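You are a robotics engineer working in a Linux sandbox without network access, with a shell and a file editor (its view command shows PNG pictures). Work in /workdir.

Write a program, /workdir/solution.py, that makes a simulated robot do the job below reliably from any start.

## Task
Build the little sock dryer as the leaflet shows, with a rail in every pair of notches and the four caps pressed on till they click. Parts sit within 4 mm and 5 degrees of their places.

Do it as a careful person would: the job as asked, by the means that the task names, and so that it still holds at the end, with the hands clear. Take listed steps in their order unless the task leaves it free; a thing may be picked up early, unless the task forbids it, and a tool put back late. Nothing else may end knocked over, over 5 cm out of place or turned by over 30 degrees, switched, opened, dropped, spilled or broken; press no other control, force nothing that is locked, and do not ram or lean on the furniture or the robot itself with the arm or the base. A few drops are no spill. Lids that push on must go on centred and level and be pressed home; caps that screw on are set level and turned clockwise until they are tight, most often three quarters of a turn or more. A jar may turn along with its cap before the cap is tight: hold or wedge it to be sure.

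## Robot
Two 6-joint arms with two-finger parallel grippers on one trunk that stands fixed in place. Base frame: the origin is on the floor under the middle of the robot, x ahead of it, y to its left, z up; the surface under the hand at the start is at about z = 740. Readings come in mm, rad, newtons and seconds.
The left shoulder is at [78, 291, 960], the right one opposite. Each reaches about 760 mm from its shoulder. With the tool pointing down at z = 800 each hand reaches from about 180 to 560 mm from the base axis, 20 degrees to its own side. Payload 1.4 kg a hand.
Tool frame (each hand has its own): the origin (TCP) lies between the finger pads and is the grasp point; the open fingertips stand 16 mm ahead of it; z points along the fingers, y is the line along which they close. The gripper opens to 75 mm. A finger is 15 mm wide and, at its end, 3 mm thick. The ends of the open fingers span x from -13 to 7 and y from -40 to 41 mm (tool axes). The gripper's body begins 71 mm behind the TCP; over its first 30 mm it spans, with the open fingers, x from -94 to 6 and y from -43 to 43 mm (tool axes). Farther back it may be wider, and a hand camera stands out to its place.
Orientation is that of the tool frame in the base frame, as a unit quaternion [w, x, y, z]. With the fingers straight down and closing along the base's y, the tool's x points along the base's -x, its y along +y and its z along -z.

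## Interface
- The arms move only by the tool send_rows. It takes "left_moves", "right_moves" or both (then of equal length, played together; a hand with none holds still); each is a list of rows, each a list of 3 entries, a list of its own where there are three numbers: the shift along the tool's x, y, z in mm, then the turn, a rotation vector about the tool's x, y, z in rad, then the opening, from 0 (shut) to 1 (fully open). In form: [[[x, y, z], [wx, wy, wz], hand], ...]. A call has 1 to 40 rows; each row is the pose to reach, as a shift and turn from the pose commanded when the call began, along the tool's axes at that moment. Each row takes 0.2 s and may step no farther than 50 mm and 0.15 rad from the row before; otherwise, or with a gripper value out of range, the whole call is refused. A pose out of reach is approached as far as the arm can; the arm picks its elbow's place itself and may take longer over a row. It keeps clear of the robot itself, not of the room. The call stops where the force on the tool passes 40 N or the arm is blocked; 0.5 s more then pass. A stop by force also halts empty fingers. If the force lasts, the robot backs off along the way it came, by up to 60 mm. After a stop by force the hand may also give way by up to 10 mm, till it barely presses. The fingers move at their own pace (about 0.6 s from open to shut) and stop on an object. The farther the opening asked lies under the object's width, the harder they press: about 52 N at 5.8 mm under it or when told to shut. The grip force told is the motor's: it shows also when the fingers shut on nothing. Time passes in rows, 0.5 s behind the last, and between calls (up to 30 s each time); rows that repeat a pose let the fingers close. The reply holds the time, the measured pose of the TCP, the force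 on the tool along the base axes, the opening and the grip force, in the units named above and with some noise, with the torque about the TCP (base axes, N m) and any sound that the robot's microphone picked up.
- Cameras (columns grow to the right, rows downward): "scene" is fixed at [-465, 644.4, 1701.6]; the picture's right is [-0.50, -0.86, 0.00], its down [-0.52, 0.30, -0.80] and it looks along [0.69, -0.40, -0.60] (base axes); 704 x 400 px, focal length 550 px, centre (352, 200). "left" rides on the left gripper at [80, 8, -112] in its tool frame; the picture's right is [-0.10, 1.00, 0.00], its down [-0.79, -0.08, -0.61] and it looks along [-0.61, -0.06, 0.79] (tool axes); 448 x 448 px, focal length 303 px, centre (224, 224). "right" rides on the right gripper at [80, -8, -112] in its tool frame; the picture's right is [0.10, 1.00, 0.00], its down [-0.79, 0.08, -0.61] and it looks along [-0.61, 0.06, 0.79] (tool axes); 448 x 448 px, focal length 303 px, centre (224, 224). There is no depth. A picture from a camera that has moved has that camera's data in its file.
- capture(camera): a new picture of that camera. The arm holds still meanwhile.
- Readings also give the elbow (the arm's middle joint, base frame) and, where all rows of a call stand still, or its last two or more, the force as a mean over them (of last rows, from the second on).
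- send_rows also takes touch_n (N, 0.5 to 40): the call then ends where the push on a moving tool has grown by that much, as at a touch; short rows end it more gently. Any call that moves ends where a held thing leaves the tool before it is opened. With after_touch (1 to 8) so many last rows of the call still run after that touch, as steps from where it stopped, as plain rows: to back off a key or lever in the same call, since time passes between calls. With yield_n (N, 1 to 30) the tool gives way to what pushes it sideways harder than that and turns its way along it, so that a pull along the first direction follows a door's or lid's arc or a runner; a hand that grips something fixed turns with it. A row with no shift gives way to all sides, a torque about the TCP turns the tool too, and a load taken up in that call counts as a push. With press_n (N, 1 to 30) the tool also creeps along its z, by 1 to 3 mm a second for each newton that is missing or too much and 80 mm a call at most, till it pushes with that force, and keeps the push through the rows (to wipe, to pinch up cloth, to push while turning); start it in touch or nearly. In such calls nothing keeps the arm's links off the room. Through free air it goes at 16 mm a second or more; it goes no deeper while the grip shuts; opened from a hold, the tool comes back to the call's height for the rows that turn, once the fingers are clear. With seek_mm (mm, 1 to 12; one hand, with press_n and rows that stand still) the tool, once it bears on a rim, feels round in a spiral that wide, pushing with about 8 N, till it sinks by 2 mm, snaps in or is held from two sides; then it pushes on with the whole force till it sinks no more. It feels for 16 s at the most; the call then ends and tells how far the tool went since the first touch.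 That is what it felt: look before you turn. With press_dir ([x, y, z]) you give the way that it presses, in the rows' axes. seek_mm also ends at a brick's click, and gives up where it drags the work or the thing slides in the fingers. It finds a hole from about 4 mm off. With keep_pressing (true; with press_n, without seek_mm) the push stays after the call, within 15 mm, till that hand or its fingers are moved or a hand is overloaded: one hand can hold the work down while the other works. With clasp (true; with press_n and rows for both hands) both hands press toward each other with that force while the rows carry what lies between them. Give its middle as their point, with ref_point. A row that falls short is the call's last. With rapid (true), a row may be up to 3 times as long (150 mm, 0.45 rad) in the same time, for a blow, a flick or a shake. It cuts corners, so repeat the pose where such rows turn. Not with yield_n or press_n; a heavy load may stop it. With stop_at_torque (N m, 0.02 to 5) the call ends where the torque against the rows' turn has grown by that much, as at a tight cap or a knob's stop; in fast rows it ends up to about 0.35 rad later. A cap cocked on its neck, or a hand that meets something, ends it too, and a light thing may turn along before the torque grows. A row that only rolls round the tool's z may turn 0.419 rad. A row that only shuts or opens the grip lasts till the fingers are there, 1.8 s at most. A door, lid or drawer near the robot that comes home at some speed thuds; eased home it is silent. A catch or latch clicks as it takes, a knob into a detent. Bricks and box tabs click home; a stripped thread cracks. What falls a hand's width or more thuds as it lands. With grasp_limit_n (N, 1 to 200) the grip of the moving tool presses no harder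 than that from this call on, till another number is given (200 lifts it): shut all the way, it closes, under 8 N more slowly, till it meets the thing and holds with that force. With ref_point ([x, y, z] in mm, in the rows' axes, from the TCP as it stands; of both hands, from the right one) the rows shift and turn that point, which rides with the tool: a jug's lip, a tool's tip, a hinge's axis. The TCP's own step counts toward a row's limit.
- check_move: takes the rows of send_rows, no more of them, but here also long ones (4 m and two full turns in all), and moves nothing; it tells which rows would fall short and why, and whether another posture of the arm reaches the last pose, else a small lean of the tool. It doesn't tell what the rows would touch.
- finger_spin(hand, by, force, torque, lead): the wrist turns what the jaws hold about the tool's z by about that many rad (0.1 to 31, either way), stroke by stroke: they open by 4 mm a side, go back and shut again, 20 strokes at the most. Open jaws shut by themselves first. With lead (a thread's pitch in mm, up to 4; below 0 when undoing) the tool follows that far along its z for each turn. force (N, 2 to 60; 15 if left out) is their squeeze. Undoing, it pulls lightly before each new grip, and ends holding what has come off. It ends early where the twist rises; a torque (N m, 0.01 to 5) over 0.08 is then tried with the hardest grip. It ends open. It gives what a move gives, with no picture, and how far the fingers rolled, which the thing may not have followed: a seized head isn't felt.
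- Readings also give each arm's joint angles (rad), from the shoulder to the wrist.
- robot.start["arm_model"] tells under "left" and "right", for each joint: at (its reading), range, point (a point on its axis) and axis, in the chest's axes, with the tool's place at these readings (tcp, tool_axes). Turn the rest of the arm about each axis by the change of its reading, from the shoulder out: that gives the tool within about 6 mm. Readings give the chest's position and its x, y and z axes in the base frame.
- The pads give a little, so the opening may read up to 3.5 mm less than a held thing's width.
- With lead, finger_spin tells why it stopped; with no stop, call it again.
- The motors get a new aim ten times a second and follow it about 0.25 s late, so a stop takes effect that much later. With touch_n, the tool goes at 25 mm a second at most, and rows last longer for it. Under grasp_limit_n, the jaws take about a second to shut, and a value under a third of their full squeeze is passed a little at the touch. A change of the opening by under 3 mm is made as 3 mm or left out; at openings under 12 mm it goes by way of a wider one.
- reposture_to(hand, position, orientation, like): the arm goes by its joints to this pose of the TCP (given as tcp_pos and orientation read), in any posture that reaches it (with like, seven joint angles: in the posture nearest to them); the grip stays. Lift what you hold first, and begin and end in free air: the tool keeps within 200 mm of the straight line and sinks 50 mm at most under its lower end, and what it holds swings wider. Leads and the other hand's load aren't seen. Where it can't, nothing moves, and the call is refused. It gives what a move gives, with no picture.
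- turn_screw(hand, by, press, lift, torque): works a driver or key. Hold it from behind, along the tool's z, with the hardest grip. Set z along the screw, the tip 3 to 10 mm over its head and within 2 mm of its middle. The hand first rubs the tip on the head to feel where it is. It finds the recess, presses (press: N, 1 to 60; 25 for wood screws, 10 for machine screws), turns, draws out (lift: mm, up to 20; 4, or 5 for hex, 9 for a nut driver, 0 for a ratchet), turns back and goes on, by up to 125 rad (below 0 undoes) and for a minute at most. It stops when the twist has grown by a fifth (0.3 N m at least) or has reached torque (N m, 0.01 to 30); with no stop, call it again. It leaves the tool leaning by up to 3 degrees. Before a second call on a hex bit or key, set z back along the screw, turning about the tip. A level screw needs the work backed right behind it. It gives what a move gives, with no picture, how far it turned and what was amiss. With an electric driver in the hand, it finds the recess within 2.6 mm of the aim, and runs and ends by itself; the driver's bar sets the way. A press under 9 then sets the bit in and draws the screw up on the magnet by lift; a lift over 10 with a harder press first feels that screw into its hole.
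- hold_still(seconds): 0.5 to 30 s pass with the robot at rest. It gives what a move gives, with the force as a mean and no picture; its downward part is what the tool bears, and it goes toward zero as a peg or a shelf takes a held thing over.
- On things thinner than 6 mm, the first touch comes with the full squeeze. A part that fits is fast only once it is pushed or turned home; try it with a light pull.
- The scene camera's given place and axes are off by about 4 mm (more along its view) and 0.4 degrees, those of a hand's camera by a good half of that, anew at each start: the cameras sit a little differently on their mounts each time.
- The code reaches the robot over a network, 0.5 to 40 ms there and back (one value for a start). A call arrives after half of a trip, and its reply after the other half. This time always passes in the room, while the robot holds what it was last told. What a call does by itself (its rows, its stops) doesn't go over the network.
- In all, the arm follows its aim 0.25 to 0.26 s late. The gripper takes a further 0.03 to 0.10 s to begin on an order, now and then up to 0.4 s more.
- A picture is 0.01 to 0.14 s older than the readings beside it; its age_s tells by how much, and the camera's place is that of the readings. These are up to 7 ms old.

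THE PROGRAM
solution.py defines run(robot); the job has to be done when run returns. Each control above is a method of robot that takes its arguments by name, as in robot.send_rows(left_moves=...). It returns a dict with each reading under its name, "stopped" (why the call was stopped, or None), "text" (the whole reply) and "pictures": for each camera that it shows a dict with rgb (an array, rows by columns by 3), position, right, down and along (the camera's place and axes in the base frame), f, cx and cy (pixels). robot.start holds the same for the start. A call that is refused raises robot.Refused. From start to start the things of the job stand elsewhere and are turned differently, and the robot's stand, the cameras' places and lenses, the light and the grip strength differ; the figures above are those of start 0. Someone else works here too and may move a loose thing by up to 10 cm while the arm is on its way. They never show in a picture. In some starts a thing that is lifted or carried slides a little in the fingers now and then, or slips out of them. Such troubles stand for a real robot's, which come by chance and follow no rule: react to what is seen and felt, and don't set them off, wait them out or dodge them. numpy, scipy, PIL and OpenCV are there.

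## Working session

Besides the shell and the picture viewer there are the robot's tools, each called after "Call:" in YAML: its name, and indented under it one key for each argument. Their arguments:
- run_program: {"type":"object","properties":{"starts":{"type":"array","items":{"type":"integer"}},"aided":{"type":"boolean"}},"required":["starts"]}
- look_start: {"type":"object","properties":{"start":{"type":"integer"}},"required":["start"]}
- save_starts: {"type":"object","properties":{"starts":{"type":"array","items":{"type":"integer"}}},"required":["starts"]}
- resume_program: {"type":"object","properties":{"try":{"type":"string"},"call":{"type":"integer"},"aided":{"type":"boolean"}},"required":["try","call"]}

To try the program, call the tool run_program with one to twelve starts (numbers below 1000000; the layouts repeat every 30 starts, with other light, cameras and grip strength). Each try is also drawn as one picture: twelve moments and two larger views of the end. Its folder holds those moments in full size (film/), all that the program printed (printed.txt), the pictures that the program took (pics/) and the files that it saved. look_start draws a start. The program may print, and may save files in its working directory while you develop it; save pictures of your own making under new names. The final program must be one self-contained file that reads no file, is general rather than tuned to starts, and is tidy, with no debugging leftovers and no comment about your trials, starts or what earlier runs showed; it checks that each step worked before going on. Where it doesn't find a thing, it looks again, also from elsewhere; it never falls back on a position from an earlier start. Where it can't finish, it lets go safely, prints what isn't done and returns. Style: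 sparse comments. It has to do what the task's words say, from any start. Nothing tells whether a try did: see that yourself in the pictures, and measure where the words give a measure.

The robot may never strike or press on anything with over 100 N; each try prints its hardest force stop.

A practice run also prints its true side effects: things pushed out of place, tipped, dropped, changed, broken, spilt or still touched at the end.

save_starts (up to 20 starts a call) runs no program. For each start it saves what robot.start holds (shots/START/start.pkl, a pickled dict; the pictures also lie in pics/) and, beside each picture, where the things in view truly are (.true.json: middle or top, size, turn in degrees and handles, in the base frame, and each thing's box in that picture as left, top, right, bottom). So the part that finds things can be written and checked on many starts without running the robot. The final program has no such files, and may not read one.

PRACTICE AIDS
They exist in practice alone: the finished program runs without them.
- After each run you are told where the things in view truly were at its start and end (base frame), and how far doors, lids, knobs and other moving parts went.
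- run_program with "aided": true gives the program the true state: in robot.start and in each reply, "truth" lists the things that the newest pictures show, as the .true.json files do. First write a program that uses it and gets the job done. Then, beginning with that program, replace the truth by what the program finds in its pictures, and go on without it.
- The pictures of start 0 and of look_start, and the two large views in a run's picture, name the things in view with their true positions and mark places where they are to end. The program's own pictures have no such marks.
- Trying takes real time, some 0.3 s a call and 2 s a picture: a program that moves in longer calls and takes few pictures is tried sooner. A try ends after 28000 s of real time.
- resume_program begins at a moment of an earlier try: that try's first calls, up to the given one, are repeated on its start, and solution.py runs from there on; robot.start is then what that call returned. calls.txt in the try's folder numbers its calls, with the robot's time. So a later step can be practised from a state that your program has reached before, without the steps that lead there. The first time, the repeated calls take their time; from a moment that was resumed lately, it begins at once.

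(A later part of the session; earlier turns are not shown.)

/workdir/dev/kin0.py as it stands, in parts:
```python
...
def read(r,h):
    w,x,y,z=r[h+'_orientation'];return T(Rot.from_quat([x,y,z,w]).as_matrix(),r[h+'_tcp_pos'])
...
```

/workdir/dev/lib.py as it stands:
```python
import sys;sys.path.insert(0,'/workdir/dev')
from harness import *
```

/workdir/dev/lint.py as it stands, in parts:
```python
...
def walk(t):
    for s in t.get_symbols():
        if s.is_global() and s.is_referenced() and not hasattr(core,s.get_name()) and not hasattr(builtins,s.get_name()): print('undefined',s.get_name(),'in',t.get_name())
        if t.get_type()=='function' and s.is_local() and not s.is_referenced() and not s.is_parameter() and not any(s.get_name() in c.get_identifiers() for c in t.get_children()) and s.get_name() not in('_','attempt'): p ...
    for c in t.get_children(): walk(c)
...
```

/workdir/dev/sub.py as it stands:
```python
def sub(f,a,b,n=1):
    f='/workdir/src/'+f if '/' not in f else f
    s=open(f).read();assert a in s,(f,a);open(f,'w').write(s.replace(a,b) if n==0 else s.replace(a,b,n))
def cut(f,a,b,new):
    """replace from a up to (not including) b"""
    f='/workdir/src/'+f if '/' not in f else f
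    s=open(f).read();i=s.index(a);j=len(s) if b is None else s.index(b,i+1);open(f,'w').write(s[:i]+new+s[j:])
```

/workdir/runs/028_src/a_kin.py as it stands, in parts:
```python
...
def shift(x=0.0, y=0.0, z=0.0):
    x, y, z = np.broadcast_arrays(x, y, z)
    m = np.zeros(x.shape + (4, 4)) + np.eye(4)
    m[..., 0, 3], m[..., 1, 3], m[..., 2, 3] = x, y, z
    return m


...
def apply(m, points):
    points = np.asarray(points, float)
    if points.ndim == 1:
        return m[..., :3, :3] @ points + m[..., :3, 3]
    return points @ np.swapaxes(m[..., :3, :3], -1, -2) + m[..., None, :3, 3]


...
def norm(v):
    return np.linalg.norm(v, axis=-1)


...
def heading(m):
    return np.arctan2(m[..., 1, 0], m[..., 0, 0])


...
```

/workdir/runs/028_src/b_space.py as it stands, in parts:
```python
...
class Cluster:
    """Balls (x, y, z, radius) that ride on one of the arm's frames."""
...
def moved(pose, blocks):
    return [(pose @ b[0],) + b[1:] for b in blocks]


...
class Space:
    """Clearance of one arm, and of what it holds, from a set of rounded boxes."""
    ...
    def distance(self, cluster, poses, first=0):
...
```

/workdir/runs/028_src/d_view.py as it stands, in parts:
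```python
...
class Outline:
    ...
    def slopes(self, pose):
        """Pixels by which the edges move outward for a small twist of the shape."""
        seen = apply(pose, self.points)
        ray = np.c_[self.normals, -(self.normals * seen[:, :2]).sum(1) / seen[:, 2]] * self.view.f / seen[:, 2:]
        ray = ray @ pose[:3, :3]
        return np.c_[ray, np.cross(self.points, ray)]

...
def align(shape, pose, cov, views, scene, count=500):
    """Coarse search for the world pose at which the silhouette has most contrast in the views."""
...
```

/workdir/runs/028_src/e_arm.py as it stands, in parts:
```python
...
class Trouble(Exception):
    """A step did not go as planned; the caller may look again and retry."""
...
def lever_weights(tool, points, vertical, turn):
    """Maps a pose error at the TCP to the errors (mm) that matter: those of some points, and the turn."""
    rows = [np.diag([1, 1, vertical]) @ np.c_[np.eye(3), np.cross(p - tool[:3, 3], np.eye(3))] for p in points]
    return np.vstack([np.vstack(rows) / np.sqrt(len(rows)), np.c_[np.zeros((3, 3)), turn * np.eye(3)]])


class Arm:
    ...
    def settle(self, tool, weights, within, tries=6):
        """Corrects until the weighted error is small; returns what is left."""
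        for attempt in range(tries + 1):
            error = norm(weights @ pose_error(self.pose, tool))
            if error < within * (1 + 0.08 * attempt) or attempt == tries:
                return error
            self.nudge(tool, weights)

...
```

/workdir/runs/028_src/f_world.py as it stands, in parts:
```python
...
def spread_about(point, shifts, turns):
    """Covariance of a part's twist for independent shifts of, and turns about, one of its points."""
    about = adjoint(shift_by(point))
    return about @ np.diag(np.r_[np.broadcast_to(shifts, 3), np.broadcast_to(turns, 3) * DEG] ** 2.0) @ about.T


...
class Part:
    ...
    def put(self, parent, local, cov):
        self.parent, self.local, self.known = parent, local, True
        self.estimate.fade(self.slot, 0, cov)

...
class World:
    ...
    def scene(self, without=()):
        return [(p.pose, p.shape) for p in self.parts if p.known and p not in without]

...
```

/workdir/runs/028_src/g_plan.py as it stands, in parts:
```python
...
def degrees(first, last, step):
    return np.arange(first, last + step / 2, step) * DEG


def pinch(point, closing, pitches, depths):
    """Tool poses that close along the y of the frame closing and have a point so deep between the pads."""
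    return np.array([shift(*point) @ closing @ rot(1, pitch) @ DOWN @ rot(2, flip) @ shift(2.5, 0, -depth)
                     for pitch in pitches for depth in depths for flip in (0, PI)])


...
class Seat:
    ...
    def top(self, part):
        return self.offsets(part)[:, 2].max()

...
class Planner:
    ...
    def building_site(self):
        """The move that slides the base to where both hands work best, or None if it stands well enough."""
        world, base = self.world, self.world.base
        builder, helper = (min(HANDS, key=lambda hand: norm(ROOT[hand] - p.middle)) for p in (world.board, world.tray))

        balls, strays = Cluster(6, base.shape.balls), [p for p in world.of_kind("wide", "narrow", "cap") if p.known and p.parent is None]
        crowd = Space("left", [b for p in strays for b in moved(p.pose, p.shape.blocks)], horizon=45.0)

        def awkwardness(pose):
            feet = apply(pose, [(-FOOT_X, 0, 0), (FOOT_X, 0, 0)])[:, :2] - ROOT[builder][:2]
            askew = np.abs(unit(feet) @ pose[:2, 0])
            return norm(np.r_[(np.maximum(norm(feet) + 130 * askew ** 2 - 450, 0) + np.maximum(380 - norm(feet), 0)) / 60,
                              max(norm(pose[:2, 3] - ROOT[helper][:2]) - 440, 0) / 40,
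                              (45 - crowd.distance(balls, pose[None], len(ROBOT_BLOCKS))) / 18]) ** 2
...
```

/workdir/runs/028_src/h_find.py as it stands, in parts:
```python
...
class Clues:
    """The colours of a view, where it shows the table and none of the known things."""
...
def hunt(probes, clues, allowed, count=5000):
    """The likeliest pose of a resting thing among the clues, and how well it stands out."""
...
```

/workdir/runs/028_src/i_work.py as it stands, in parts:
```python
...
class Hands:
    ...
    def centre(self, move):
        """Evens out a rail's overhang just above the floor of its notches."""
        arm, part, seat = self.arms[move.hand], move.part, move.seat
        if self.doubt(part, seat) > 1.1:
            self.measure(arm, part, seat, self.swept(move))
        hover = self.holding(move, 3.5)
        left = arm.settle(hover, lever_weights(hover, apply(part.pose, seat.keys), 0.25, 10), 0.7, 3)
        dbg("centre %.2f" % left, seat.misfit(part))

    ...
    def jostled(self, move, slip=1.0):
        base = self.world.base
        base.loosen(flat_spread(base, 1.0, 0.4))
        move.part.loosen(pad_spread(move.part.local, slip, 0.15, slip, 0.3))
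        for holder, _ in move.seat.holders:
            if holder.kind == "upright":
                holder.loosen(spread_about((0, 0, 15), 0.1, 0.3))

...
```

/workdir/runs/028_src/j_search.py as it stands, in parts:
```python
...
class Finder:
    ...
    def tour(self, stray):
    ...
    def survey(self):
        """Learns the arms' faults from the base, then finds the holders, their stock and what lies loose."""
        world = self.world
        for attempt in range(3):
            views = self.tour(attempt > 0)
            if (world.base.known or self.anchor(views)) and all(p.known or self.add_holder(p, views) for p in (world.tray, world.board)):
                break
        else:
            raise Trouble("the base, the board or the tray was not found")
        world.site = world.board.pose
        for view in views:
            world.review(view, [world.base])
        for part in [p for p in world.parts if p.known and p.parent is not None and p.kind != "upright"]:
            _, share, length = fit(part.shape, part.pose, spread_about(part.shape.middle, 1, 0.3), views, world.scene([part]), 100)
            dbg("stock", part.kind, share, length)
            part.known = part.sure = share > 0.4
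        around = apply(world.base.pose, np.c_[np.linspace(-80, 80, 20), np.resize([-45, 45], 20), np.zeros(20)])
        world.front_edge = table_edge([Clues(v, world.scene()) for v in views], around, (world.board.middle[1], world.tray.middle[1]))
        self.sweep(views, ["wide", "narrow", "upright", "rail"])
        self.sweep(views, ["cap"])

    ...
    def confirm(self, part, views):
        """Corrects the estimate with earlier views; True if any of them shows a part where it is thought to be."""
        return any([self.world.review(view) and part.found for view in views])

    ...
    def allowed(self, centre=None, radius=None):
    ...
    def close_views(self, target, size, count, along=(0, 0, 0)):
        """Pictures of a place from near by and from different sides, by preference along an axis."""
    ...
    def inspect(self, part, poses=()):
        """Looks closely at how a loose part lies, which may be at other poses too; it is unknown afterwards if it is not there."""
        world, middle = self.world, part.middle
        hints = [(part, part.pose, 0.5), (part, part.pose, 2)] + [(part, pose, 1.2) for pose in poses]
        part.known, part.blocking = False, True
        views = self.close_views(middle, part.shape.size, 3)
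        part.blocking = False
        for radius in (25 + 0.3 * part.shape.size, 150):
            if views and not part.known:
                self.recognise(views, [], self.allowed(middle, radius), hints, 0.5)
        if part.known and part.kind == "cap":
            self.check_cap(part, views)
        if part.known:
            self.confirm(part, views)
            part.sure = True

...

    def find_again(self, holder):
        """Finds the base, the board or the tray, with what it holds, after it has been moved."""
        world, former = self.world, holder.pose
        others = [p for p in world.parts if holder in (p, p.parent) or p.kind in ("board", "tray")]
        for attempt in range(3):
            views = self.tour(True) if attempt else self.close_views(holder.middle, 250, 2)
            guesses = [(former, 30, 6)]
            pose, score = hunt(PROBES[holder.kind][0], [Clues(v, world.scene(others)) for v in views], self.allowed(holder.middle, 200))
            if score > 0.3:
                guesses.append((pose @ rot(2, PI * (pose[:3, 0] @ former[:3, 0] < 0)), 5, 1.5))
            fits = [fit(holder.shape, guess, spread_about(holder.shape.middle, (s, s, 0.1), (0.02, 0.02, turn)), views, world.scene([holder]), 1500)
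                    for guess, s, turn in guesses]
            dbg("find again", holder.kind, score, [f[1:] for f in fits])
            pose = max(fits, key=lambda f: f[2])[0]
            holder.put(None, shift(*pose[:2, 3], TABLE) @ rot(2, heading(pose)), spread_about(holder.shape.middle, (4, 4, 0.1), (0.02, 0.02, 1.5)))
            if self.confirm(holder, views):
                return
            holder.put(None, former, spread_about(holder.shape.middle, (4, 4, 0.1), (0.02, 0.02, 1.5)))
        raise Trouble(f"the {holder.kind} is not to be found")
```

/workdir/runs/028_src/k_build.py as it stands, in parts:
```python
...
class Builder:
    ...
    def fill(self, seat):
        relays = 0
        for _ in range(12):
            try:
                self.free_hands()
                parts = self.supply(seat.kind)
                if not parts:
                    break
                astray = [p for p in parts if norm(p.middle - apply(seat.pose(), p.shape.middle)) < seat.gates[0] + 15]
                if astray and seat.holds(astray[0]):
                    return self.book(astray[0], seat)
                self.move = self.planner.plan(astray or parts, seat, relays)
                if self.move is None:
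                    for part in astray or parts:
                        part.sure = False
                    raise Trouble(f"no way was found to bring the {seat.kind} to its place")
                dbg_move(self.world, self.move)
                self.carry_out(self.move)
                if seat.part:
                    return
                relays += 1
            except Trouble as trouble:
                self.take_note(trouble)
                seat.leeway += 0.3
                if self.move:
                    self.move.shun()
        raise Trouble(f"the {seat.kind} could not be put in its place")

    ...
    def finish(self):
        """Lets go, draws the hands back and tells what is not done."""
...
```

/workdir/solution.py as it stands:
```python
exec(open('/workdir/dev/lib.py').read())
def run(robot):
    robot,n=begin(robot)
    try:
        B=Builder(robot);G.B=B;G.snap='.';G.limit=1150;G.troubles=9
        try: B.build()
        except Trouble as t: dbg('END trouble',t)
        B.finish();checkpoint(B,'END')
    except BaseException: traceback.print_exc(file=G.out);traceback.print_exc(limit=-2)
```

```bash
cd /workdir && cat dev/build.py; python3 dev/build.py /tmp/final.py; wc /tmp/final.py; sed -n 1,95p /tmp/final.py; cat src/c_shapes.py
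```

```text
# joins src into one self-contained file without the dbg statements
import glob,re,ast,sys
parts=[open(f).read().rstrip('\n')+'\n' for f in sorted(glob.glob('/workdir/src/[a-y]_*.py'))]
lines=[l for l in '\n\n'.join(parts).split('\n') if not re.match(r'\s*dbg\w*\(',l)]
src='\n'.join(lines)
ast.parse(src);assert 'dbg' not in src
open(sys.argv[1] if len(sys.argv)>1 else '/workdir/solution.py','w').write(src);print(len(lines),'lines, longest',max(map(len,lines)))
2594 lines, longest 148
  2593  15801 129834 /tmp/final.py
"""Builds the little sock dryer with two soft arms and their hand cameras. Units: mm, rad, N."""
import copy
from contextlib import contextmanager, suppress

import cv2
import numpy as np
from scipy.linalg import block_diag
from scipy.spatial.transform import Rotation

PI = np.pi
DEG = PI / 180
RNG = np.random.default_rng(1)
TABLE = 740.0


# ---------------------------------------------------------------- poses (4 x 4, stackable)

def shift(x=0.0, y=0.0, z=0.0):
    x, y, z = np.broadcast_arrays(x, y, z)
    m = np.zeros(x.shape + (4, 4)) + np.eye(4)
    m[..., 0, 3], m[..., 1, 3], m[..., 2, 3] = x, y, z
    return m


def shift_by(v):
    return shift(*np.moveaxis(np.asarray(v, float), -1, 0))


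def rot(axis, angle):
    c, s = np.cos(angle), np.sin(angle)
    i, j = (axis + 1) % 3, (axis + 2) % 3
    m = np.zeros(np.shape(angle) + (4, 4)) + np.eye(4)
    m[..., i, i], m[..., i, j], m[..., j, i], m[..., j, j] = c, -s, s, c
    return m


def inv(m):
    out = np.zeros(m.shape) + np.eye(4)
    out[..., :3, :3] = np.swapaxes(m[..., :3, :3], -1, -2)
    out[..., :3, 3] = -(out[..., :3, :3] @ m[..., :3, 3:])[..., 0]
    return out


def apply(m, points):
    points = np.asarray(points, float)
    if points.ndim == 1:
        return m[..., :3, :3] @ points + m[..., :3, 3]
    return points @ np.swapaxes(m[..., :3, :3], -1, -2) + m[..., None, :3, 3]


def twist(d):
    d = np.asarray(d, float)
    m = shift_by(d[..., :3])
    m[..., :3, :3] = Rotation.from_rotvec(d[..., 3:].reshape(-1, 3)).as_matrix().reshape(d.shape[:-1] + (3, 3))
    return m


def untwist(m):
    turn = Rotation.from_matrix(m[..., :3, :3].reshape(-1, 3, 3)).as_rotvec().reshape(m.shape[:-2] + (3,))
    return np.concatenate([m[..., :3, 3], turn], -1)


def between(start, end, count):
    step = untwist(inv(start) @ end)
    return start @ twist(np.linspace(0 * step, step, count + 1))


def adjoint(m):
    r = m[:3, :3]
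    return np.block([[r, np.cross(m[:3, 3], r.T).T], [np.zeros((3, 3)), r]])


def norm(v):
    return np.linalg.norm(v, axis=-1)


def unit(v):
    return v / np.maximum(norm(v), 1e-9)[..., None]


def heading(m):
    return np.arctan2(m[..., 1, 0], m[..., 0, 0])


def wrap(angle, period=2 * PI):
    return (angle + period / 2) % period - period / 2


# ---------------------------------------------------------------- arm kinematics

HANDS = ("left", "right")
OTHER = {"left": "right", "right": "left"}
SIDE = {"left": 1, "right": -1}
ROOT = {hand: np.array([60.0, 300.0 * SIDE[hand], 960.0]) for hand in HANDS}
LINKS = [shift(), shift(20), shift(z=264), shift(245, 0, 60), shift(z=-74), shift()]
# ---------------------------------------------------------------- shapes of the things

BLUE, WHITE, WOOD, DARK, BRIGHT = range(5)
ALONG_X = (2, 0, 1)


class Solid:
    """A convex body lofted through rings of equally many points."""

    def __init__(self, rings, colour):
        v = np.array(rings, float)
        w = np.roll(v, -1, 1)
        middle = v.mean((0, 1))
        sides = unit(np.cross(w[1:] - v[:-1], v[1:] - w[:-1]))
        sides *= np.sign(((v[:-1] - middle) * sides).sum(-1, keepdims=True))
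        ends = [unit(np.cross(v[i] - v[i].mean(0), w[i] - v[i].mean(0)).sum(0)) for i in (0, -1)]
        ends = [np.tile(e * np.sign((v[i, 0] - middle) @ e), (1, v.shape[1], 1)) for e, i in zip(ends, (0, -1))]
        faces = np.concatenate([ends[0], sides, ends[1]])
        pairs = ((v, v[:-1]), (w, v[1:]), (faces[:-1], sides), (faces[1:], np.roll(sides, 1, 1)))
        self.edges = np.stack([np.concatenate(pair).reshape(-1, 3) for pair in pairs])
        self.colour = colour
        self.corners = v.reshape(-1, 3)
        self.normals = np.vstack([ends[0][0, :1], sides.reshape(-1, 3), ends[1][0, :1]])
        self.offsets = (self.normals @ self.corners.T).max(1)


def ring(radius, z, centre=(0, 0), count=24):
    t = np.arange(count) * 2 * PI / count
    radius = radius * 2 / (1 + np.cos(PI / count))
    return np.c_[centre[0] + radius * np.cos(t), centre[1] + radius * np.sin(t), np.full(count, z)]


def lathe(profile, colour, centre=(0, 0), axes=(0, 1, 2), count=24):
    return Solid([ring(r, z, centre, count)[:, axes] for r, z in profile], colour)


def box(x0, x1, y0, y1, z0, z1, colour):
    return Solid([[(x0, y0, z), (x1, y0, z), (x1, y1, z), (x0, y1, z)] for z in (z0, z1)], colour)


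def pillow(x, y, half_x, half_y, z0, z1, r, colour):
    def layer(q, z):
        return [(x + sx * (half_x - r) + q * np.cos(t), y + sy * (half_y - r) + q * np.sin(t), z)
                for k, (sx, sy) in enumerate(((1, 1), (-1, 1), (-1, -1), (1, -1))) for t in PI / 2 * (k + np.arange(4) / 3)]
    steps = np.arange(4) * PI / 6.5
    return Solid([layer(r * np.cos(t), z0 + r - r * np.sin(t)) for t in steps[::-1]]
                 + [layer(r * np.cos(t), z1 - r + r * np.sin(t)) for t in steps], colour)


class Shape:
    """Solids to see and to hide things, with points along their edges; blocks and balls to collide."""

    def __init__(self, solids, rims=(), blocks=(), balls=None, spacing=3.0):
        self.solids, self.blocks, self.balls = solids, list(blocks), balls
        self.corners = np.vstack([s.corners for s in solids])
        self.starts = np.cumsum([0] + [len(s.corners) for s in solids[:-1]])
        self.middle = (self.corners.min(0) + self.corners.max(0)) / 2
        self.size = norm(self.corners - self.middle).max()
        if not spacing:
            return
        edges = [s.edges for s in solids]
        for radius, z, centre, up in rims:
            v = ring(radius, z, centre)
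            edges.append(np.stack([v, np.roll(v, -1, 0), 0 * v + (0, 0, up), 0 * v + (0, 0, up)]))
        owner = np.concatenate([np.full(e.shape[1], k) for k, e in enumerate(edges)])
        a, b, normal_a, normal_b = np.concatenate(edges, 1)
        counts = np.ceil(norm(b - a) / spacing - 1e-6).astype(int)
        edge = np.repeat(np.arange(len(a)), counts)
        points = a[edge] + np.concatenate([(np.arange(n) + 0.5) / max(n, 1) for n in counts])[:, None] * (b - a)[edge]
        keep = np.ones(len(edge), bool)
        for k, s in enumerate(solids):
            keep &= ((points @ s.normals.T - s.offsets).max(1) > 0.05) | (owner[edge] == k) | (owner[edge] >= len(solids))
        edge = edge[keep]
        self.points, self.steps = points[keep], (b - a)[edge] / counts[edge, None]
        self.normal_a, self.normal_b = normal_a[edge], normal_b[edge]
        self.colour = np.array([s.colour for s in solids] + [BLUE] * len(rims))[owner[edge]]
        self.crease = ((self.normal_a * self.normal_b).sum(1) < 0.5) | (owner[edge] >= len(solids))


FOOT_X, SOCKET_Y = 130.0, 29.0
SOCKET_TOP, SOCKET_FLOOR = 39.9, 8.0
UPRIGHT_LENGTH = 251.0
SHOULDER = {"wide": 115.0, "narrow": 215.0}
ARM_HALF = {"wide": 109.0, "narrow": 74.0}
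NOTCHES = {"wide": (-95, -60, 0, 60, 95), "narrow": (-60, 0, 60)}
ARM_HEIGHT, NOTCH_FLOOR = 26.0, 13.2
CAP_HEIGHT, CAP_RADIUS, CAP_DEPTH = 19.0, 8.4, 9.5
BOARD_TOP, BOARD_UPRIGHTS, BOARD_ARMS = 11.0, (-105, -35, 35, 105), {"wide": (152, 195), "narrow": (66, 109)}
TRAY_RAILS, TRAY_RAIL_Z = 30.0 * np.arange(8) - 105, 31.0


def base_shape():
    solids = [lathe([(5.9, -FOOT_X), (5.9, FOOT_X)], WHITE, (0, 9.1), ALONG_X)]
    rims, blocks, balls = [], [block(-FOOT_X, FOOT_X, -6, 6, 2.7, 14.7, 6)], [beads((-110, 0, 9), (110, 0, 9), 6, 12)]
    for x in (-FOOT_X, FOOT_X):
        solids += [pillow(x, 0, 18.95, 99.9, 1.2, 8.2, 2.5, BLUE), pillow(x, 0, 15, 16.6, 5, 24, 3.5, BLUE)]
        blocks += [block(x - 19, x + 19, -100, 100, 0, 20, 2), block(x - 15, x + 15, -17, 17, 0, 24, 2)]
        balls += [beads((x + s, -90, 10), (x + s, 90, 10), 10, 12) for s in (-9, 9)]
        for s in (-1, 1):
            solids += [pillow(x, s * 70.5, 17.3, 26.6, 5, 19.8, 5.5, BLUE),
                       lathe([(12.35, 7), (12.35, SOCKET_TOP)], BLUE, (x, s * SOCKET_Y))]
            rims.append((9.8, SOCKET_TOP, (x, s * SOCKET_Y), 1))
            blocks.append(stud(x, s * SOCKET_Y, 12.5, 0, 40))
    return Shape(solids, rims, blocks, np.vstack(balls))


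def upright_shape():
    low, high, top = SHOULDER["wide"], SHOULDER["narrow"], UPRIGHT_LENGTH
    solids = [lathe([(7, 0), (8, 1), (8, low)], WHITE), lathe([(6.55, low - 1), (6.55, high)], WHITE),
              lathe([(5.05, high - 1), (5.05, top - 1.5), (3.55, top)], WHITE)]
    sections = ((8, 0, low), (6.5, low, high), (5, high, top))
    blocks = [stud(0, 0, r, z0, z1) for r, z0, z1 in sections]
    balls = [beads((0, 0, z0 + r), (0, 0, z1 - r), r, int((z1 - z0) / 9)) for r, z0, z1 in sections]
    return Shape(solids, (), blocks, np.vstack(balls))


def arm_shape(kind):
    half, notches, top = ARM_HALF[kind], list(NOTCHES[kind]), ARM_HEIGHT
    solids, rims = [box(-half, half, -5.9, 5.9, 0, NOTCH_FLOOR, BLUE)], []
    blocks = [block(-half, half, -6, 6, 0, NOTCH_FLOOR, 1)]
    for a, b in zip([None] + notches, notches + [None]):
        outline = [(-half, top), (-half, NOTCH_FLOOR)] if a is None else [(a + 6.8, top), (a + 4.42, 21.5), (a + 4.42, NOTCH_FLOOR)]
        outline += [(half, NOTCH_FLOOR), (half, top)] if b is None else [(b - 4.42, NOTCH_FLOOR), (b - 4.42, 21.5), (b - 6.8, top)]
        solids.append(Solid([[(x, y, z) for x, z in outline] for y in (-5.9, 5.9)], BLUE))
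        blocks.append(block(outline[1][0], outline[-2][0], -6, 6, 0, top, 1))
    balls = [beads((6 - half, 0, z), (half - 6, 0, z), 6, int(half / 5)) for z in (6, 20)]
    for x in (-SOCKET_Y, SOCKET_Y):
        solids.append(lathe([(11.35, 0), (11.35, top)], BLUE, (x, 0)))
        rims.append((6.6 if kind == "wide" else 5.1, top, (x, 0), 1))
        blocks.append(stud(x, 0, 11.5, 0, top))
        balls.append([(x, 0, 13, 12)])
    return Shape(solids, rims, blocks, np.vstack(balls), 2.5)


def rail_shape():
    solids = [lathe([(3.95, -145), (3.95, 145)], WHITE, axes=ALONG_X)]
    solids += [lathe([(4.1, s * 138.6), (6.3, s * 141), (6.3, s * 148.8), (4.1, s * 150.8)], BLUE, axes=ALONG_X) for s in (-1, 1)]
    blocks = [block(-145, 145, -4, 4, -4, 4, 4), block(138, 151, -6.5, 6.5, -6.5, 6.5, 5), block(-151, -138, -6.5, 6.5, -6.5, 6.5, 5)]
    return Shape(solids, (), blocks, np.vstack([beads((-135, 0, 0), (135, 0, 0), 4, 34), beads((-145, 0, 0), (145, 0, 0), 6.5, 2)]), 4.0)


def cap_shape():
    solid = lathe([(8.1, 0), (CAP_RADIUS, 9), (CAP_RADIUS, 15.7), (5.4, CAP_HEIGHT)], BLUE)
    return Shape([solid], [(6.3, 0, (0, 0), -1)], [stud(0, 0, CAP_RADIUS, 0, CAP_HEIGHT)], beads((0, 0, 8.4), (0, 0, 10.6), 8.4, 2), 1.5)


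def border(x0, x1, y0, y1):
    corners = [(x0 + 6, y0 + 6, 10), (x1 - 6, y0 + 6, 10), (x1 - 6, y1 - 6, 10), (x0 + 6, y1 - 6, 10)]
    return np.vstack([beads(a, b, 6, 11)[1:-1] for a, b in zip(corners, corners[1:] + corners[:1])])


def board_shape():
    solids = [box(-160, 160, -30, 220, 2.7, 10.4, WOOD)]
    blocks = [block(-160, 160, -30, 220, -20, BOARD_TOP)]
    for x in BOARD_UPRIGHTS:
        solids.append(lathe([(12.35, 10), (12.35, 47)], WOOD, (x, 0)))
        blocks.append(stud(x, 0, 12.5, 0, 47))
    for y in (66, 109, 152, 195):
        solids.append(lathe([(3.4, 10), (3.4, 18.7)], WOOD, (-135, y), count=12))
        blocks += [stud(x, y, 3.5, 0, 19) for x in (-135, -SOCKET_Y, SOCKET_Y)]
    return Shape(solids, (), blocks, border(-160, 160, -30, 220), 4.0)


def tray_shape():
    blocks = [block(-160, 160, -125, 125, -20, 10.5)] + [block(x - 5, x + 5, -122, 122, 0, 26.5) for x in (-131, 131)]
    blocks += [block(x - 5, x + 5, y - 10, y + 10, 0, 38, 1) for x in (-131, 131) for y in 30.0 * np.arange(9) - 120]
    return Shape([box(-159.8, 159.8, -124.7, 124.7, 2.7, 10.4, WOOD)], (), blocks, border(-160, 160, -125, 125), 5.0)


def hand_shape(gap):
    """What hides things from a hand's camera: fingers and body, a little enlarged."""
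    levels = ((17.5, -7, 7.5, 4.5), (6, -14, 7.5, 6), (-15, -31, 8, 11.5), (-38, -56, 9, 17.5), (-55, -95, 9, 23), (-68, -95, 9, 25))
    solids = [box(-96, 7, -70, 70, -102, -62, DARK)]
    for s in (-1, 1):
        inner = s * (gap / 2 - 0.5)
        rings = [[(x0, inner, z), (x1, inner, z), (x1, inner + s * t, z), (x0, inner + s * t, z)] for z, x0, x1, t in levels]
        solids += [Solid(pair, DARK) for pair in zip(rings, rings[1:])]
    return Shape(solids, spacing=0)


def fingertips_shape():
    levels = ((16, -2.7, 5.7, 2.9), (13.3, -7, 7, 2.3), (4, -15, 7, 3.6))
    rings = np.array([[(x0, 37.5, z), (x1, 37.5, z), (x1, 37.5 + t, z), (x0, 37.5 + t, z)] for z, x0, x1, t in levels])
    return Shape([Solid(rings * (1, s, 1), DARK) for s in (-1, 1)], spacing=1.0)


def block_shape(blocks):
    solids = []
    for m, half, rounding, _ in blocks:
        x, y, z = half + rounding
        solids.append(Solid([apply(m, [(-x, -y, h), (x, -y, h), (x, y, h), (-x, y, h)]) for h in (-z, z)], DARK))
    return Shape(solids, spacing=0)


SHAPES = {"base": base_shape(), "upright": upright_shape(), "wide": arm_shape("wide"), "narrow": arm_shape("narrow"),
          "rail": rail_shape(), "cap": cap_shape(), "board": board_shape(), "tray": tray_shape(),
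          "fingertips": fingertips_shape()}
```

```bash
cd /workdir && sed -n '1,/^def align/p' src/d_view.py; grep -n "dbg\|misfit(" /tmp/final.py; awk 'length>140' /tmp/final.py | wc -l;  awk 'length>120' /tmp/final.py | wc -l
```

```text
# ---------------------------------------------------------------- seeing shapes in pictures

class Lens:
    """A camera at a pose; enough to tell what it would see."""

    def __init__(self, pose, f, centre, screens=(), bare_table=None):
        self.pose, self.f, self.centre = pose, f, centre
        self.screens, self.bare_table = list(screens), bare_table

    def ground(self, uv, height):
        rays = np.c_[(uv - self.centre) / self.f, np.ones(len(uv))] @ self.pose[:3, :3].T
        eye = self.pose[:3, 3]
        return eye + rays * ((height - eye[2]) / np.minimum(rays[:, 2], -0.01))[:, None]

    def against_table(self, uv):
        if self.bare_table is None:
            return np.ones(len(uv), bool)
        points = self.ground(uv, TABLE)[:, :2]
        return ((points > self.bare_table[0]) & (points < self.bare_table[1])).all(1)

    def pixels(self, points):
        return points[..., :2] / np.maximum(points[..., 2:], 1) * self.f + self.centre

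    def project(self, poses, points):
        """Pixels of the same points at many poses."""
        x, y, z = np.swapaxes(poses[:, :3], 0, 1).astype(np.float32) @ np.c_[points, np.ones(len(points))].T.astype(np.float32)
        scale = float(self.f) / np.maximum(z, 1)
        return cv2.merge([x * scale + float(self.centre[0]), y * scale + float(self.centre[1])])

    def framed(self, points, border=4):
        return (np.abs(self.pixels(points) - self.centre) < self.centre - border).all(-1) & (points[..., 2] > 20)

    def hidden(self, points, scene):
        """Which points (camera frame) lie behind a solid of the scene, a list of (world pose, shape)."""
        out = np.zeros(len(points), bool)
        u, v, reach = points[:, 0] / points[:, 2], points[:, 1] / points[:, 2], 1 - 0.3 / norm(points)
        for pose, shape in list(scene) + self.screens:
            pose = inv(self.pose) @ pose
            corners = apply(pose, shape.corners)
            corners[:, :2] /= np.maximum(corners[:, 2:], 1)
            low, high = (f.reduceat(corners, shape.starts).T[..., None] for f in (np.minimum, np.maximum))
            maybe = (u > low[0]) & (u < high[0]) & (v > low[1]) & (v < high[1]) & (points[:, 2] > low[2]) & (high[2] > 1)
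            for k in np.flatnonzero(maybe.any(1)):
                i = np.flatnonzero(maybe[k] & ~out)
                normals = shape.solids[k].normals @ pose[:3, :3].T
                slope = normals @ points[i].T + 1e-9
                t = (shape.solids[k].offsets + normals @ pose[:3, 3] - 0.12)[:, None] / slope
                enter, leave = np.where(slope < 0, t, 0).max(0), np.where(slope >= 0, t, 1).min(0)
                out[i[enter < np.minimum(leave, reach[i])]] = True
        return out

    def outlines(self, things, scene, most=260):
        """The visible edges of each (world pose, shape) of things."""
        found = []
        for pose, shape in things:
            pose = inv(self.pose) @ pose
            eye = shape.points - inv(pose)[:3, 3]
            a, b = (eye * shape.normal_a).sum(1) < 0, (eye * shape.normal_b).sum(1) < 0
            i = np.flatnonzero((a != b) | (a & b & shape.crease))
            i = i[self.framed(apply(pose, shape.points[i]))]
            share = max(len(i) / (2 * most), 1)
            i = i[(np.arange(int(len(i) / share)) * share).astype(int)]
            found.append((pose, shape, i, a != b, share))
        points = [apply(pose, shape.points[i]) for pose, shape, i, _, _ in found]
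        masks = np.split(self.hidden(np.vstack(points), scene), np.cumsum([len(p) for p in points])[:-1])
        return [Outline(self, pose, shape, i[~mask], rim[i[~mask]], share) for (pose, shape, i, rim, share), mask in zip(found, masks)]


class View(Lens):
    def __init__(self, picture):
        u, _, v = np.linalg.svd(np.c_[picture["right"], picture["down"], picture["along"]])
        pose = shift_by(picture["position"])
        pose[:3, :3] = u @ v
        super().__init__(pose, picture["f"], np.array([picture["cx"], picture["cy"]]) - 0.5)
        self.rgb = np.asarray(picture["rgb"])
        soft = cv2.GaussianBlur(self.rgb.astype(np.float32), (0, 0), 0.6)
        self.linear = cv2.GaussianBlur((self.rgb.astype(np.float32) / 255) ** 2.2, (0, 0), 0.6)
        self.root = np.sqrt(soft + 4)
        logs = np.log(soft + 8)
        grey = np.median(logs[-108:-48, 100:-100], (0, 1))  # the gripper's body
        r, g, b = np.moveaxis(logs - grey, -1, 0)
        tint, green = b - (r + g) / 2, np.clip(g - (r + b) / 2, -0.04, 0.1)
        self.layers = np.dstack([np.clip((tint - 0.14) / 0.26, 0, 1), np.minimum(r, b) / 0.45 - green / 0.06,
                                 np.clip((-tint - 0.1) / 0.15, 0, 1) * (r - g < 0.35),
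                                 np.clip((0.8 - np.maximum(r, b)) / 0.45, 0, 1), g / 0.3]).astype(np.float32)
        self.blurs = {}

    def blurred(self, sigma, uv):
        """The colour layers at some pixels."""
        step = 1 if sigma < 1 else 2
        if sigma not in self.blurs:
            self.blurs[sigma] = cv2.GaussianBlur(self.layers, (0, 0), sigma)[::step, ::step].copy()
        return sample(self.blurs[sigma], uv / step)


def sample(image, uv):
    return cv2.remap(image, np.ascontiguousarray(uv, np.float32), None, cv2.INTER_LINEAR, borderMode=cv2.BORDER_REPLICATE)


class Outline:
    """Edge points of one shape as one camera sees them. Poses are in the camera's frame."""

    def __init__(self, view, pose, shape, index, silhouette, share):
        self.view, self.silhouette, self.shape = view, silhouette, shape
        self.points, self.colour = shape.points[index], shape.colour[index]
        seen, turn = apply(pose, self.points), pose[:3, :3].T
        plane = np.cross(seen, shape.steps[index] @ turn)
        outward = (plane * ((shape.normal_a[index] + shape.normal_b[index]) @ turn)).sum(1) >= 0
        self.normals = unit(plane[:, :2]) * np.where(outward, 1, -1)[:, None]
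        self.weights = np.minimum(norm(plane[:, :2]) / seen[:, 2] ** 2 * view.f / 4, 1) * share
        # white edges before the walls may look darker or lighter than these, or not show at all
        self.pale = (self.colour == WHITE) & ~view.against_table(view.pixels(seen))
        self.weights *= np.where(self.pale, 0.3, 1)
        self.length = 4 * self.weights[silhouette].sum()
        self.match = 0.0

    def slopes(self, pose):
        """Pixels by which the edges move outward for a small twist of the shape."""
        seen = apply(pose, self.points)
        ray = np.c_[self.normals, -(self.normals * seen[:, :2]).sum(1) / seen[:, 2]] * self.view.f / seen[:, 2:]
        ray = ray @ pose[:3, :3]
        return np.c_[ray, np.cross(self.points, ray)]

    def spread(self, pose, cov):
        slopes = self.slopes(pose)
        return np.sqrt(np.percentile(((slopes @ cov) * slopes).sum(1), 85))

    def contrast(self, poses, cov, blur, most=110):
        """For each pose, the summed step into the shape's colour across its silhouette; rare directions count more."""
        i = np.flatnonzero(self.silhouette)
        slopes, weights = self.slopes(poses[0])[i], self.weights[i]
        telling = ((slopes @ cov @ np.linalg.inv(np.eye(6) + (slopes.T * weights) @ slopes @ cov)) * slopes).sum(1)
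        weights = np.cumsum(weights * np.clip(telling / (np.median(telling) + 1e-12), 1, 6))
        i = i[np.searchsorted(weights, (np.arange(most) + 0.5) / most * weights[-1])]
        uv, offset = self.view.project(poses, self.points[i]), np.float32(self.normals[i] * (blur + 0.4))
        layer = np.where(self.pale, BRIGHT, self.colour)[i]
        step = (self.view.blurred(blur, uv - offset) - self.view.blurred(blur, uv + offset))[:, np.arange(most), layer]
        return np.clip(np.where(self.pale[i], np.abs(step), step), -0.4, 1).mean(1) * self.length

    def search(self, uv, reach):
        """Outward distance to the likeliest edge, and its strength."""
        view, rows = self.view, np.arange(len(uv))
        s = np.arange(-np.ceil(reach) - 2, np.ceil(reach) + 2.1, 0.5)
        line = uv[:, None] + s[:, None] * self.normals[:, None]
        root, layers = sample(view.root, line), sample(view.layers, line)
        own = layers[rows, :, self.colour]
        slope = norm(root[:, 4:-2] - root[:, 2:-4])
        inner, outer = own[:, :-6], own[:, 6:]
        white, rim = (self.colour == WHITE)[:, None], self.silhouette[:, None]
        tinted = np.where(white, 1 - layers[:, :-6, [BLUE, WOOD]].max(-1), np.maximum(inner, outer * ~rim))
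        inward = np.where(rim & ~self.pale[:, None], inner - outer, 0.65)
        score = np.minimum(slope, 2.5) * (0.1 + tinted) * (0.35 + np.clip(inward, -0.2, 1))
        score = (score * np.exp(-(s[3:-3] / reach) ** 2))[:, 1:-1] * ((slope[:, 1:-1] >= slope[:, :-2]) & (slope[:, 1:-1] > slope[:, 2:]))
        best = score.argmax(1) + 1
        steps = np.diff(sample(view.linear, line)[rows[:, None], best[:, None] + np.arange(-1, 8)], axis=1)
        mass = np.maximum((steps * (steps[:, 3] + steps[:, 4])[:, None]).sum(2), 0) ** 2
        fine = 0.5 * mass @ (np.arange(8) - 3.5) / (mass.sum(1) + 1e-14)
        self.tinted = tinted[:, tinted.shape[1] // 2] > 0.3
        return s[3 + best] + fine, slope[rows, best] * (score.max(1) > 0) * (tinted[rows, best] > 0.2) * (inward[rows, best] > -0.4)

    def evidence(self, pose, reach):
        """Information matrix and vector for the twist that would put the shape onto its edges."""
        offset, strength = self.search(self.view.pixels(apply(pose, self.points)), reach)
        found = strength > 0.45
        hit = found & (np.abs(offset) < 0.9)
        counted = self.weights * self.silhouette
        self.match = counted @ hit / (counted @ np.where(hit | ~self.tinted, 1, 0.5) + 1e-9)
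        return self.information(pose, found / (1 + (offset / max(0.45, reach / 2 - 0.6)) ** 2), offset)

    def information(self, pose, trust=1.0, offset=0.0):
        """Allows for outlines that look a little shifted or swollen, and for faults of the model."""
        rows = np.c_[self.slopes(pose), self.normals, self.silhouette, np.zeros(len(self.points)) + offset]
        m = rows.T @ (rows * (self.weights * trust / 0.6 ** 2)[:, None])
        faults = np.array([0.1, 0.1, 0.2]) * (1 + 1.5 * (self.colour == WHITE).mean())
        m = m - m[:, 6:9] @ np.linalg.solve(m[6:9, 6:9] + np.diag(faults ** -2), m[6:9])
        about = adjoint(shift_by(self.shape.middle))
        slack = about @ np.diag([0.12] * 3 + [0.12 / self.shape.size] * 3) ** 2 @ about.T
        softer = np.linalg.inv(np.eye(6) + m[:6, :6] @ slack)
        return softer @ m[:6, :6], softer @ m[:6, 9]


def draw(cov, count):
    values, vectors = np.linalg.eigh(cov)
    return RNG.normal(size=(count, len(cov))) * np.sqrt(np.maximum(values, 0)) @ vectors.T


def align(shape, pose, cov, views, scene, count=500):
4
75
```

```bash
cd /workdir && awk 'length>132 {print FILENAME": "length": "$0}' src/*.py | grep -v "dbg" | cut -c1-190; python3 - <<'E'
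import ast,re,collections
s=open('/tmp/final.py').read();t=ast.parse(s)
names=collections.Counter(re.findall(r'[A-Za-z_]\w*',s))
for n in ast.walk(t):
    if isinstance(n,(ast.FunctionDef,ast.ClassDef)) and names[n.name]<2: print('unused',n.name)
    if isinstance(n,ast.FunctionDef):
        st={x.id for x in ast.walk(n) if isinstance(x,ast.Name) and isinstance(x.ctx,ast.Store)}|{a.arg for a in n.args.args}
        ld={x.id for x in ast.walk(n) if isinstance(x,ast.Name) and isinstance(x.ctx,ast.Load)}
        if st-ld-{'_','self'}: print(n.name,'unused locals',st-ld-{'_','self'})
for n in t.body:
    if isinstance(n,ast.Assign):
        for x in ast.walk(n.targets[0]):
            if isinstance(x,ast.Name) and names[x.id]<2: print('unused const',x.id)
at=collections.Counter(x.attr for x in ast.walk(t) if isinstance(x,ast.Attribute) and isinstance(x.ctx,ast.Load))
print({x.attr for x in ast.walk(t) if isinstance(x,ast.Attribute) and isinstance(x.ctx,ast.Store) and not at[x.attr]})
E
grep -n "#" /tmp/final.py | grep -v -- "-----" | cut -c1-170
```

```text
src/c_shapes.py: 134:     blocks = [block(-145, 145, -4, 4, -4, 4, 4), block(138, 151, -6.5, 6.5, -6.5, 6.5, 5), block(-151, -138, -6.5, 6.5, -6.5, 6.5, 5)]
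src/c_shapes.py: 137:     return Shape(solids, (), blocks, np.vstack([beads((-135, 0, 0), (135, 0, 0), 4, 34), beads((-145, 0, 0), (145, 0, 0), 6.5, 2)]), 4.0)
src/c_shapes.py: 137:     return Shape([solid], [(6.3, 0, (0, 0), -1)], [stud(0, 0, CAP_RADIUS, 0, CAP_HEIGHT)], beads((0, 0, 8.4), (0, 0, 10.6), 8.4, 2), 1.5)
src/c_shapes.py: 133:     levels = ((17.5, -7, 7.5, 4.5), (6, -14, 7.5, 6), (-15, -31, 8, 11.5), (-38, -56, 9, 17.5), (-55, -95, 9, 23), (-68, -95, 9, 25))
src/d_view.py: 135:         return [Outline(self, pose, shape, i[~mask], rim[i[~mask]], share) for (pose, shape, i, rim, share), mask in zip(found, masks)]
src/d_view.py: 138:         score = (score * np.exp(-(s[3:-3] / reach) ** 2))[:, 1:-1] * ((slope[:, 1:-1] >= slope[:, :-2]) & (slope[:, 1:-1] > slope[:, 2:]))
src/e_arm.py: 134:         self.call("reposture_to", hand=self.hand, position=tool[:3, 3].tolist(), orientation=orientation.tolist(), like=self.readings)
src/f_world.py: 144:                 found = align(part.shape, part.pose, slopes @ cov @ slopes.T, [view], self.scene([part]), int(np.clip(100 * spread, 400, 2500)))
src/g_plan.py: 137:         apart = [self.space.finger_distance(self.tools @ nudge @ shift(z=-back), self.opening, len(ROBOT_BLOCKS)) for back in (0, 8, 20)]
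src/g_plan.py: 140:     families += [(pinch((x, 0, NOTCH_FLOOR + (11 + 5.9 * np.sin(lean)) / np.cos(lean)), along, (PI / 2 + lean, -PI / 2 - lean), (7, 9, 11)),
src/g_plan.py: 138:     upright = [(pinch((0, 0, z), level, degrees(0, 170, 10), (depth,)), 16 if z < 115 else 13 if z < 215 else 10, (24,), cost + depth / 6)
src/g_plan.py: 136:            for z, depth, cost in ((11, 7, 0), (11, 10, 0.5), (13, 10, 1.5), (8, 10, 1.5), (10, 12.5, 2.5), (15, 12.5, 8), (4, 12.5, 8))]
src/g_plan.py: 141:         apart = [Space("left", blocks, horizon=room + 1).distance(Cluster(6, shape.balls), pairs[:, 0]) > room for blocks in (others, plate)]
src/g_plan.py: 134:             spots = self.spots(part, 6000, releases, room)[:200] + [Spot(part.kind, move.origin, move.origin)] * (part.kind == "rail")
src/g_plan.py: 135:                 best = cheapest(self.relay(part, seat, 80, surcharge, shift(z=10 - 2 * scale) @ skew @ shift(z=-10)) for part in parts)
src/g_plan.py: 137:         balls, strays = Cluster(6, base.shape.balls), [p for p in world.of_kind("wide", "narrow", "cap") if p.known and p.parent is None]
src/h_find.py: 133:             apart = Space("left", moved(pose, shape.blocks)).distance(Cluster(6, [0, 0, 0, 0]), shift_by(outside), len(ROBOT_BLOCKS))
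src/h_find.py: 136:         return (sample(self.free, a) * (np.clip(own - beside, -0.3, 1) * sample(self.free, b) - 0.4 * np.clip(0.7 - own, 0, 1))).mean(1)
src/i_work.py: 137:     rows = [point_slopes(part, key) - point_slopes(holder, np.add(point, rise)) for key, (holder, point) in zip(seat.keys, seat.holders)]
src/j_search.py: 137:             if (world.base.known or self.anchor(views)) and all(p.known or self.add_holder(p, views) for p in (world.tray, world.board)):
src/j_search.py: 134:         world.front_edge = table_edge([Clues(v, world.scene()) for v in views], around, (world.board.middle[1], world.tray.middle[1]))
src/j_search.py: 136:             pose, score = hunt(PROBES[holder.kind][0], [Clues(v, world.scene(others)) for v in views], self.allowed(holder.middle, 200))
src/j_search.py: 148:             fits = [fit(holder.shape, guess, spread_about(holder.shape.middle, (s, s, 0.1), (0.02, 0.02, turn)), views, world.scene([holder]), 1500)
src/j_search.py: 147:             holder.put(None, shift(*pose[:2, 3], TABLE) @ rot(2, heading(pose)), spread_about(holder.shape.middle, (4, 4, 0.1), (0.02, 0.02, 1.5)))
centre unused locals {'left'}
survey unused locals {'length'}
anchor unused locals {'world'}
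inspect unused locals {'world'}
set()
166:# x, z and radius of the balls that fill one finger
216:# the robot keeps its arms well away from the platform that it stands on, and its cameras a little
651:        grey = np.median(logs[-108:-48, 100:-100], (0, 1))  # the gripper's body
682:        # white edges before the walls may look darker or lighter than these, or not show at all
844:STIFFNESS = np.array([80, 80, 80, 10, 10, 10]) * 1e3  # N mm / rad
885:        # link faults, backlash, sag under gravity, what is left over in this posture, the camera's mount
995:        if reply["stopped"]:  # a stop resets the aim of both arms
1180:# kept clear, from where the board first stood: the low things beside the board and the tall ones behind the parts
1362:    # from behind a lying arm, a finger just clears the floor of the notch
1390:# how a part may be let go, and how it then comes to rest
1608:        for scale in np.linspace(0.3, 1, 80):  # where no proper grip has room, a skewed one pulls the part into line
1801:ELBOW_ROOM = 18.0  # the robot refuses to bring its arms close to each other
1963:        rise = 0.5 if part.kind == "upright" else 4  # an upright that has entered its socket drops to the floor
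1977:    # -- taking
2028:    # -- leaving
2047:        limit = 8 if part.kind == "upright" else 3  # a harder push would turn a part that has caught on an edge in the fingers
2182:# shifts by one hole, and half turns about its middle, that leave much of a part's outline as it is
2392:# how far a seated part may lie off its seat: about a point, shifts and turns (degrees)
```

```bash
cd /workdir && cat > /tmp/e3.py <<'E'
exec(open('dev/sub.py').read())
sub('i_work.py','''        left = arm.settle(hover, lever_weights(hover, apply(part.pose, seat.keys), 0.25, 10), 0.7, 3)
        dbg("centre %.2f" % left, seat.misfit(part))''','''        arm.settle(hover, lever_weights(hover, apply(part.pose, seat.keys), 0.25, 10), 0.7, 3)
        dbg("centre", seat.misfit(part))''')
sub('j_search.py','''            _, share, length = fit(part.shape, part.pose, spread_about(part.shape.middle, 1, 0.3), views, world.scene([part]), 100)
            dbg("stock", part.kind, share, length)''','''            share = fit(part.shape, part.pose, spread_about(part.shape.middle, 1, 0.3), views, world.scene([part]), 100)[1]
            dbg("stock", part.kind, share)''')
sub('j_search.py','        world, base = self.world, self.world.base\n        found = [','        base = self.world.base\n        found = [')
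sub('j_search.py','        world, middle = self.world, part.middle\n','        middle = part.middle\n')
cut('j_search.py','    def find_again',None,'''    def find_again(self, holder):
        """Finds the base, the board or the tray, with what it holds, after it has been moved."""
        def sliding(shifts, turn):
            return spread_about(holder.shape.middle, (shifts, shifts, 0.1), (0.02, 0.02, turn))

        world, former = self.world, holder.pose
        others = [p for p in world.parts if holder in (p, p.parent) or p.kind in ("board", "tray")]
        for attempt in range(3):
            views = self.tour(True) if attempt else self.close_views(holder.middle, 250, 2)
            clues, guesses = [Clues(view, world.scene(others)) for view in views], [(former, sliding(30, 6))]
            pose, score = hunt(PROBES[holder.kind][0], clues, self.allowed(holder.middle, 200))
            if score > 0.3:
                guesses.append((pose @ rot(2, PI * (pose[:3, 0] @ former[:3, 0] < 0)), sliding(5, 1.5)))
            fits = [fit(holder.shape, *guess, views, world.scene([holder]), 1500) for guess in guesses]
            dbg("find again", holder.kind, score, [f[1:] for f in fits])
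            pose = max(fits, key=lambda f: f[2])[0]
            holder.put(None, shift(*pose[:2, 3], TABLE) @ rot(2, heading(pose)), sliding(4, 1.5))
            if self.confirm(holder, views):
                return
            holder.put(None, former, sliding(4, 1.5))
        raise Trouble(f"the {holder.kind} is not to be found")
''')
sub('f_world.py','''                found = align(part.shape, part.pose, slopes @ cov @ slopes.T, [view], self.scene([part]), int(np.clip(100 * spread, 400, 2500)))
''','''                count = int(np.clip(100 * spread, 400, 2500))
                found = align(part.shape, part.pose, slopes @ cov @ slopes.T, [view], self.scene([part]), count)
''')
sub('g_plan.py','''        apart = [Space("left", blocks, horizon=room + 1).distance(Cluster(6, shape.balls), pairs[:, 0]) > room for blocks in (others, plate)]
''','''        apart = [Space("left", blocks, horizon=room + 1).distance(Cluster(6, shape.balls), pairs[:, 0]) > room
                 for blocks in (others, plate)]
''')
sub('g_plan.py','''    families += [(pinch((x, 0, NOTCH_FLOOR + (11 + 5.9 * np.sin(lean)) / np.cos(lean)), along, (PI / 2 + lean, -PI / 2 - lean), (7, 9, 11)),
                  width, (4.6,), 12 + 12 * lean) for x, width in teeth for lean in degrees(14, 38, 4)]
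''','''    leans = [(lean, NOTCH_FLOOR + (11 + 5.9 * np.sin(lean)) / np.cos(lean)) for lean in degrees(14, 38, 4)]
    families += [(pinch((x, 0, z), along, (PI / 2 + lean, -PI / 2 - lean), (7, 9, 11)), width, (4.6,), 12 + 12 * lean)
                 for x, width in teeth for lean, z in leans]
''')
sub('g_plan.py','''        builder, helper = (min(HANDS, key=lambda hand: norm(ROOT[hand] - p.middle)) for p in (world.board, world.tray))

''','''        builder, helper = (min(HANDS, key=lambda hand: norm(ROOT[hand] - p.middle)) for p in (world.board, world.tray))
''')
sub('k_build.py','''    except Trouble as trouble:
        print("Stopped early:", trouble)
    finally:
        builder.finish()''','''    except Exception as trouble:
        print("Stopped early:", trouble)
    builder.finish()''')
E
python3 /tmp/e3.py && grep -n "world\." src/j_search.py | sed -n 1,0p; python3 dev/build.py solution.py && python3 - <<'E'
import ast,builtins,symtable
s=open('/workdir/solution.py').read();top=symtable.symtable(s,'s','exec');g={x.get_name() for x in top.get_symbols()}|set(dir(builtins))
def walk(t):
    for x in t.get_symbols():
        if x.is_global() and x.get_name() not in g: print('undefined',t.get_name(),x.get_name())
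    for c in t.get_children(): walk(c)
walk(top)
E
timeout 500 python3 dev/fake.py 3 | tail -7; tail -12 solution.py
```

```text
19:        scene = self.world.scene(self.world.of_kind("board", "tray"))
2597 lines, longest 138
undefined top self
undefined top part
Stopped early: the base, the board or the tray was not found
Not in place: 4 x upright
Not in place: 2 x wide arm
Not in place: 8 x rail
Not in place: 2 x narrow arm
Not in place: 4 x cap
            print(f"Pressed right down but not heard to click: {len(silent)} x cap")
        elif not missing:
            print("The sock dryer is built.")


def run(robot):
    builder = Builder(robot)
    try:
        builder.build()
    except Exception as trouble:
        print("Stopped early:", trouble)
    builder.finish()
```

```bash
cd /workdir && cp -r src runs/029_src; cp solution.py runs/029_built.py
```

```text
(no output)
```

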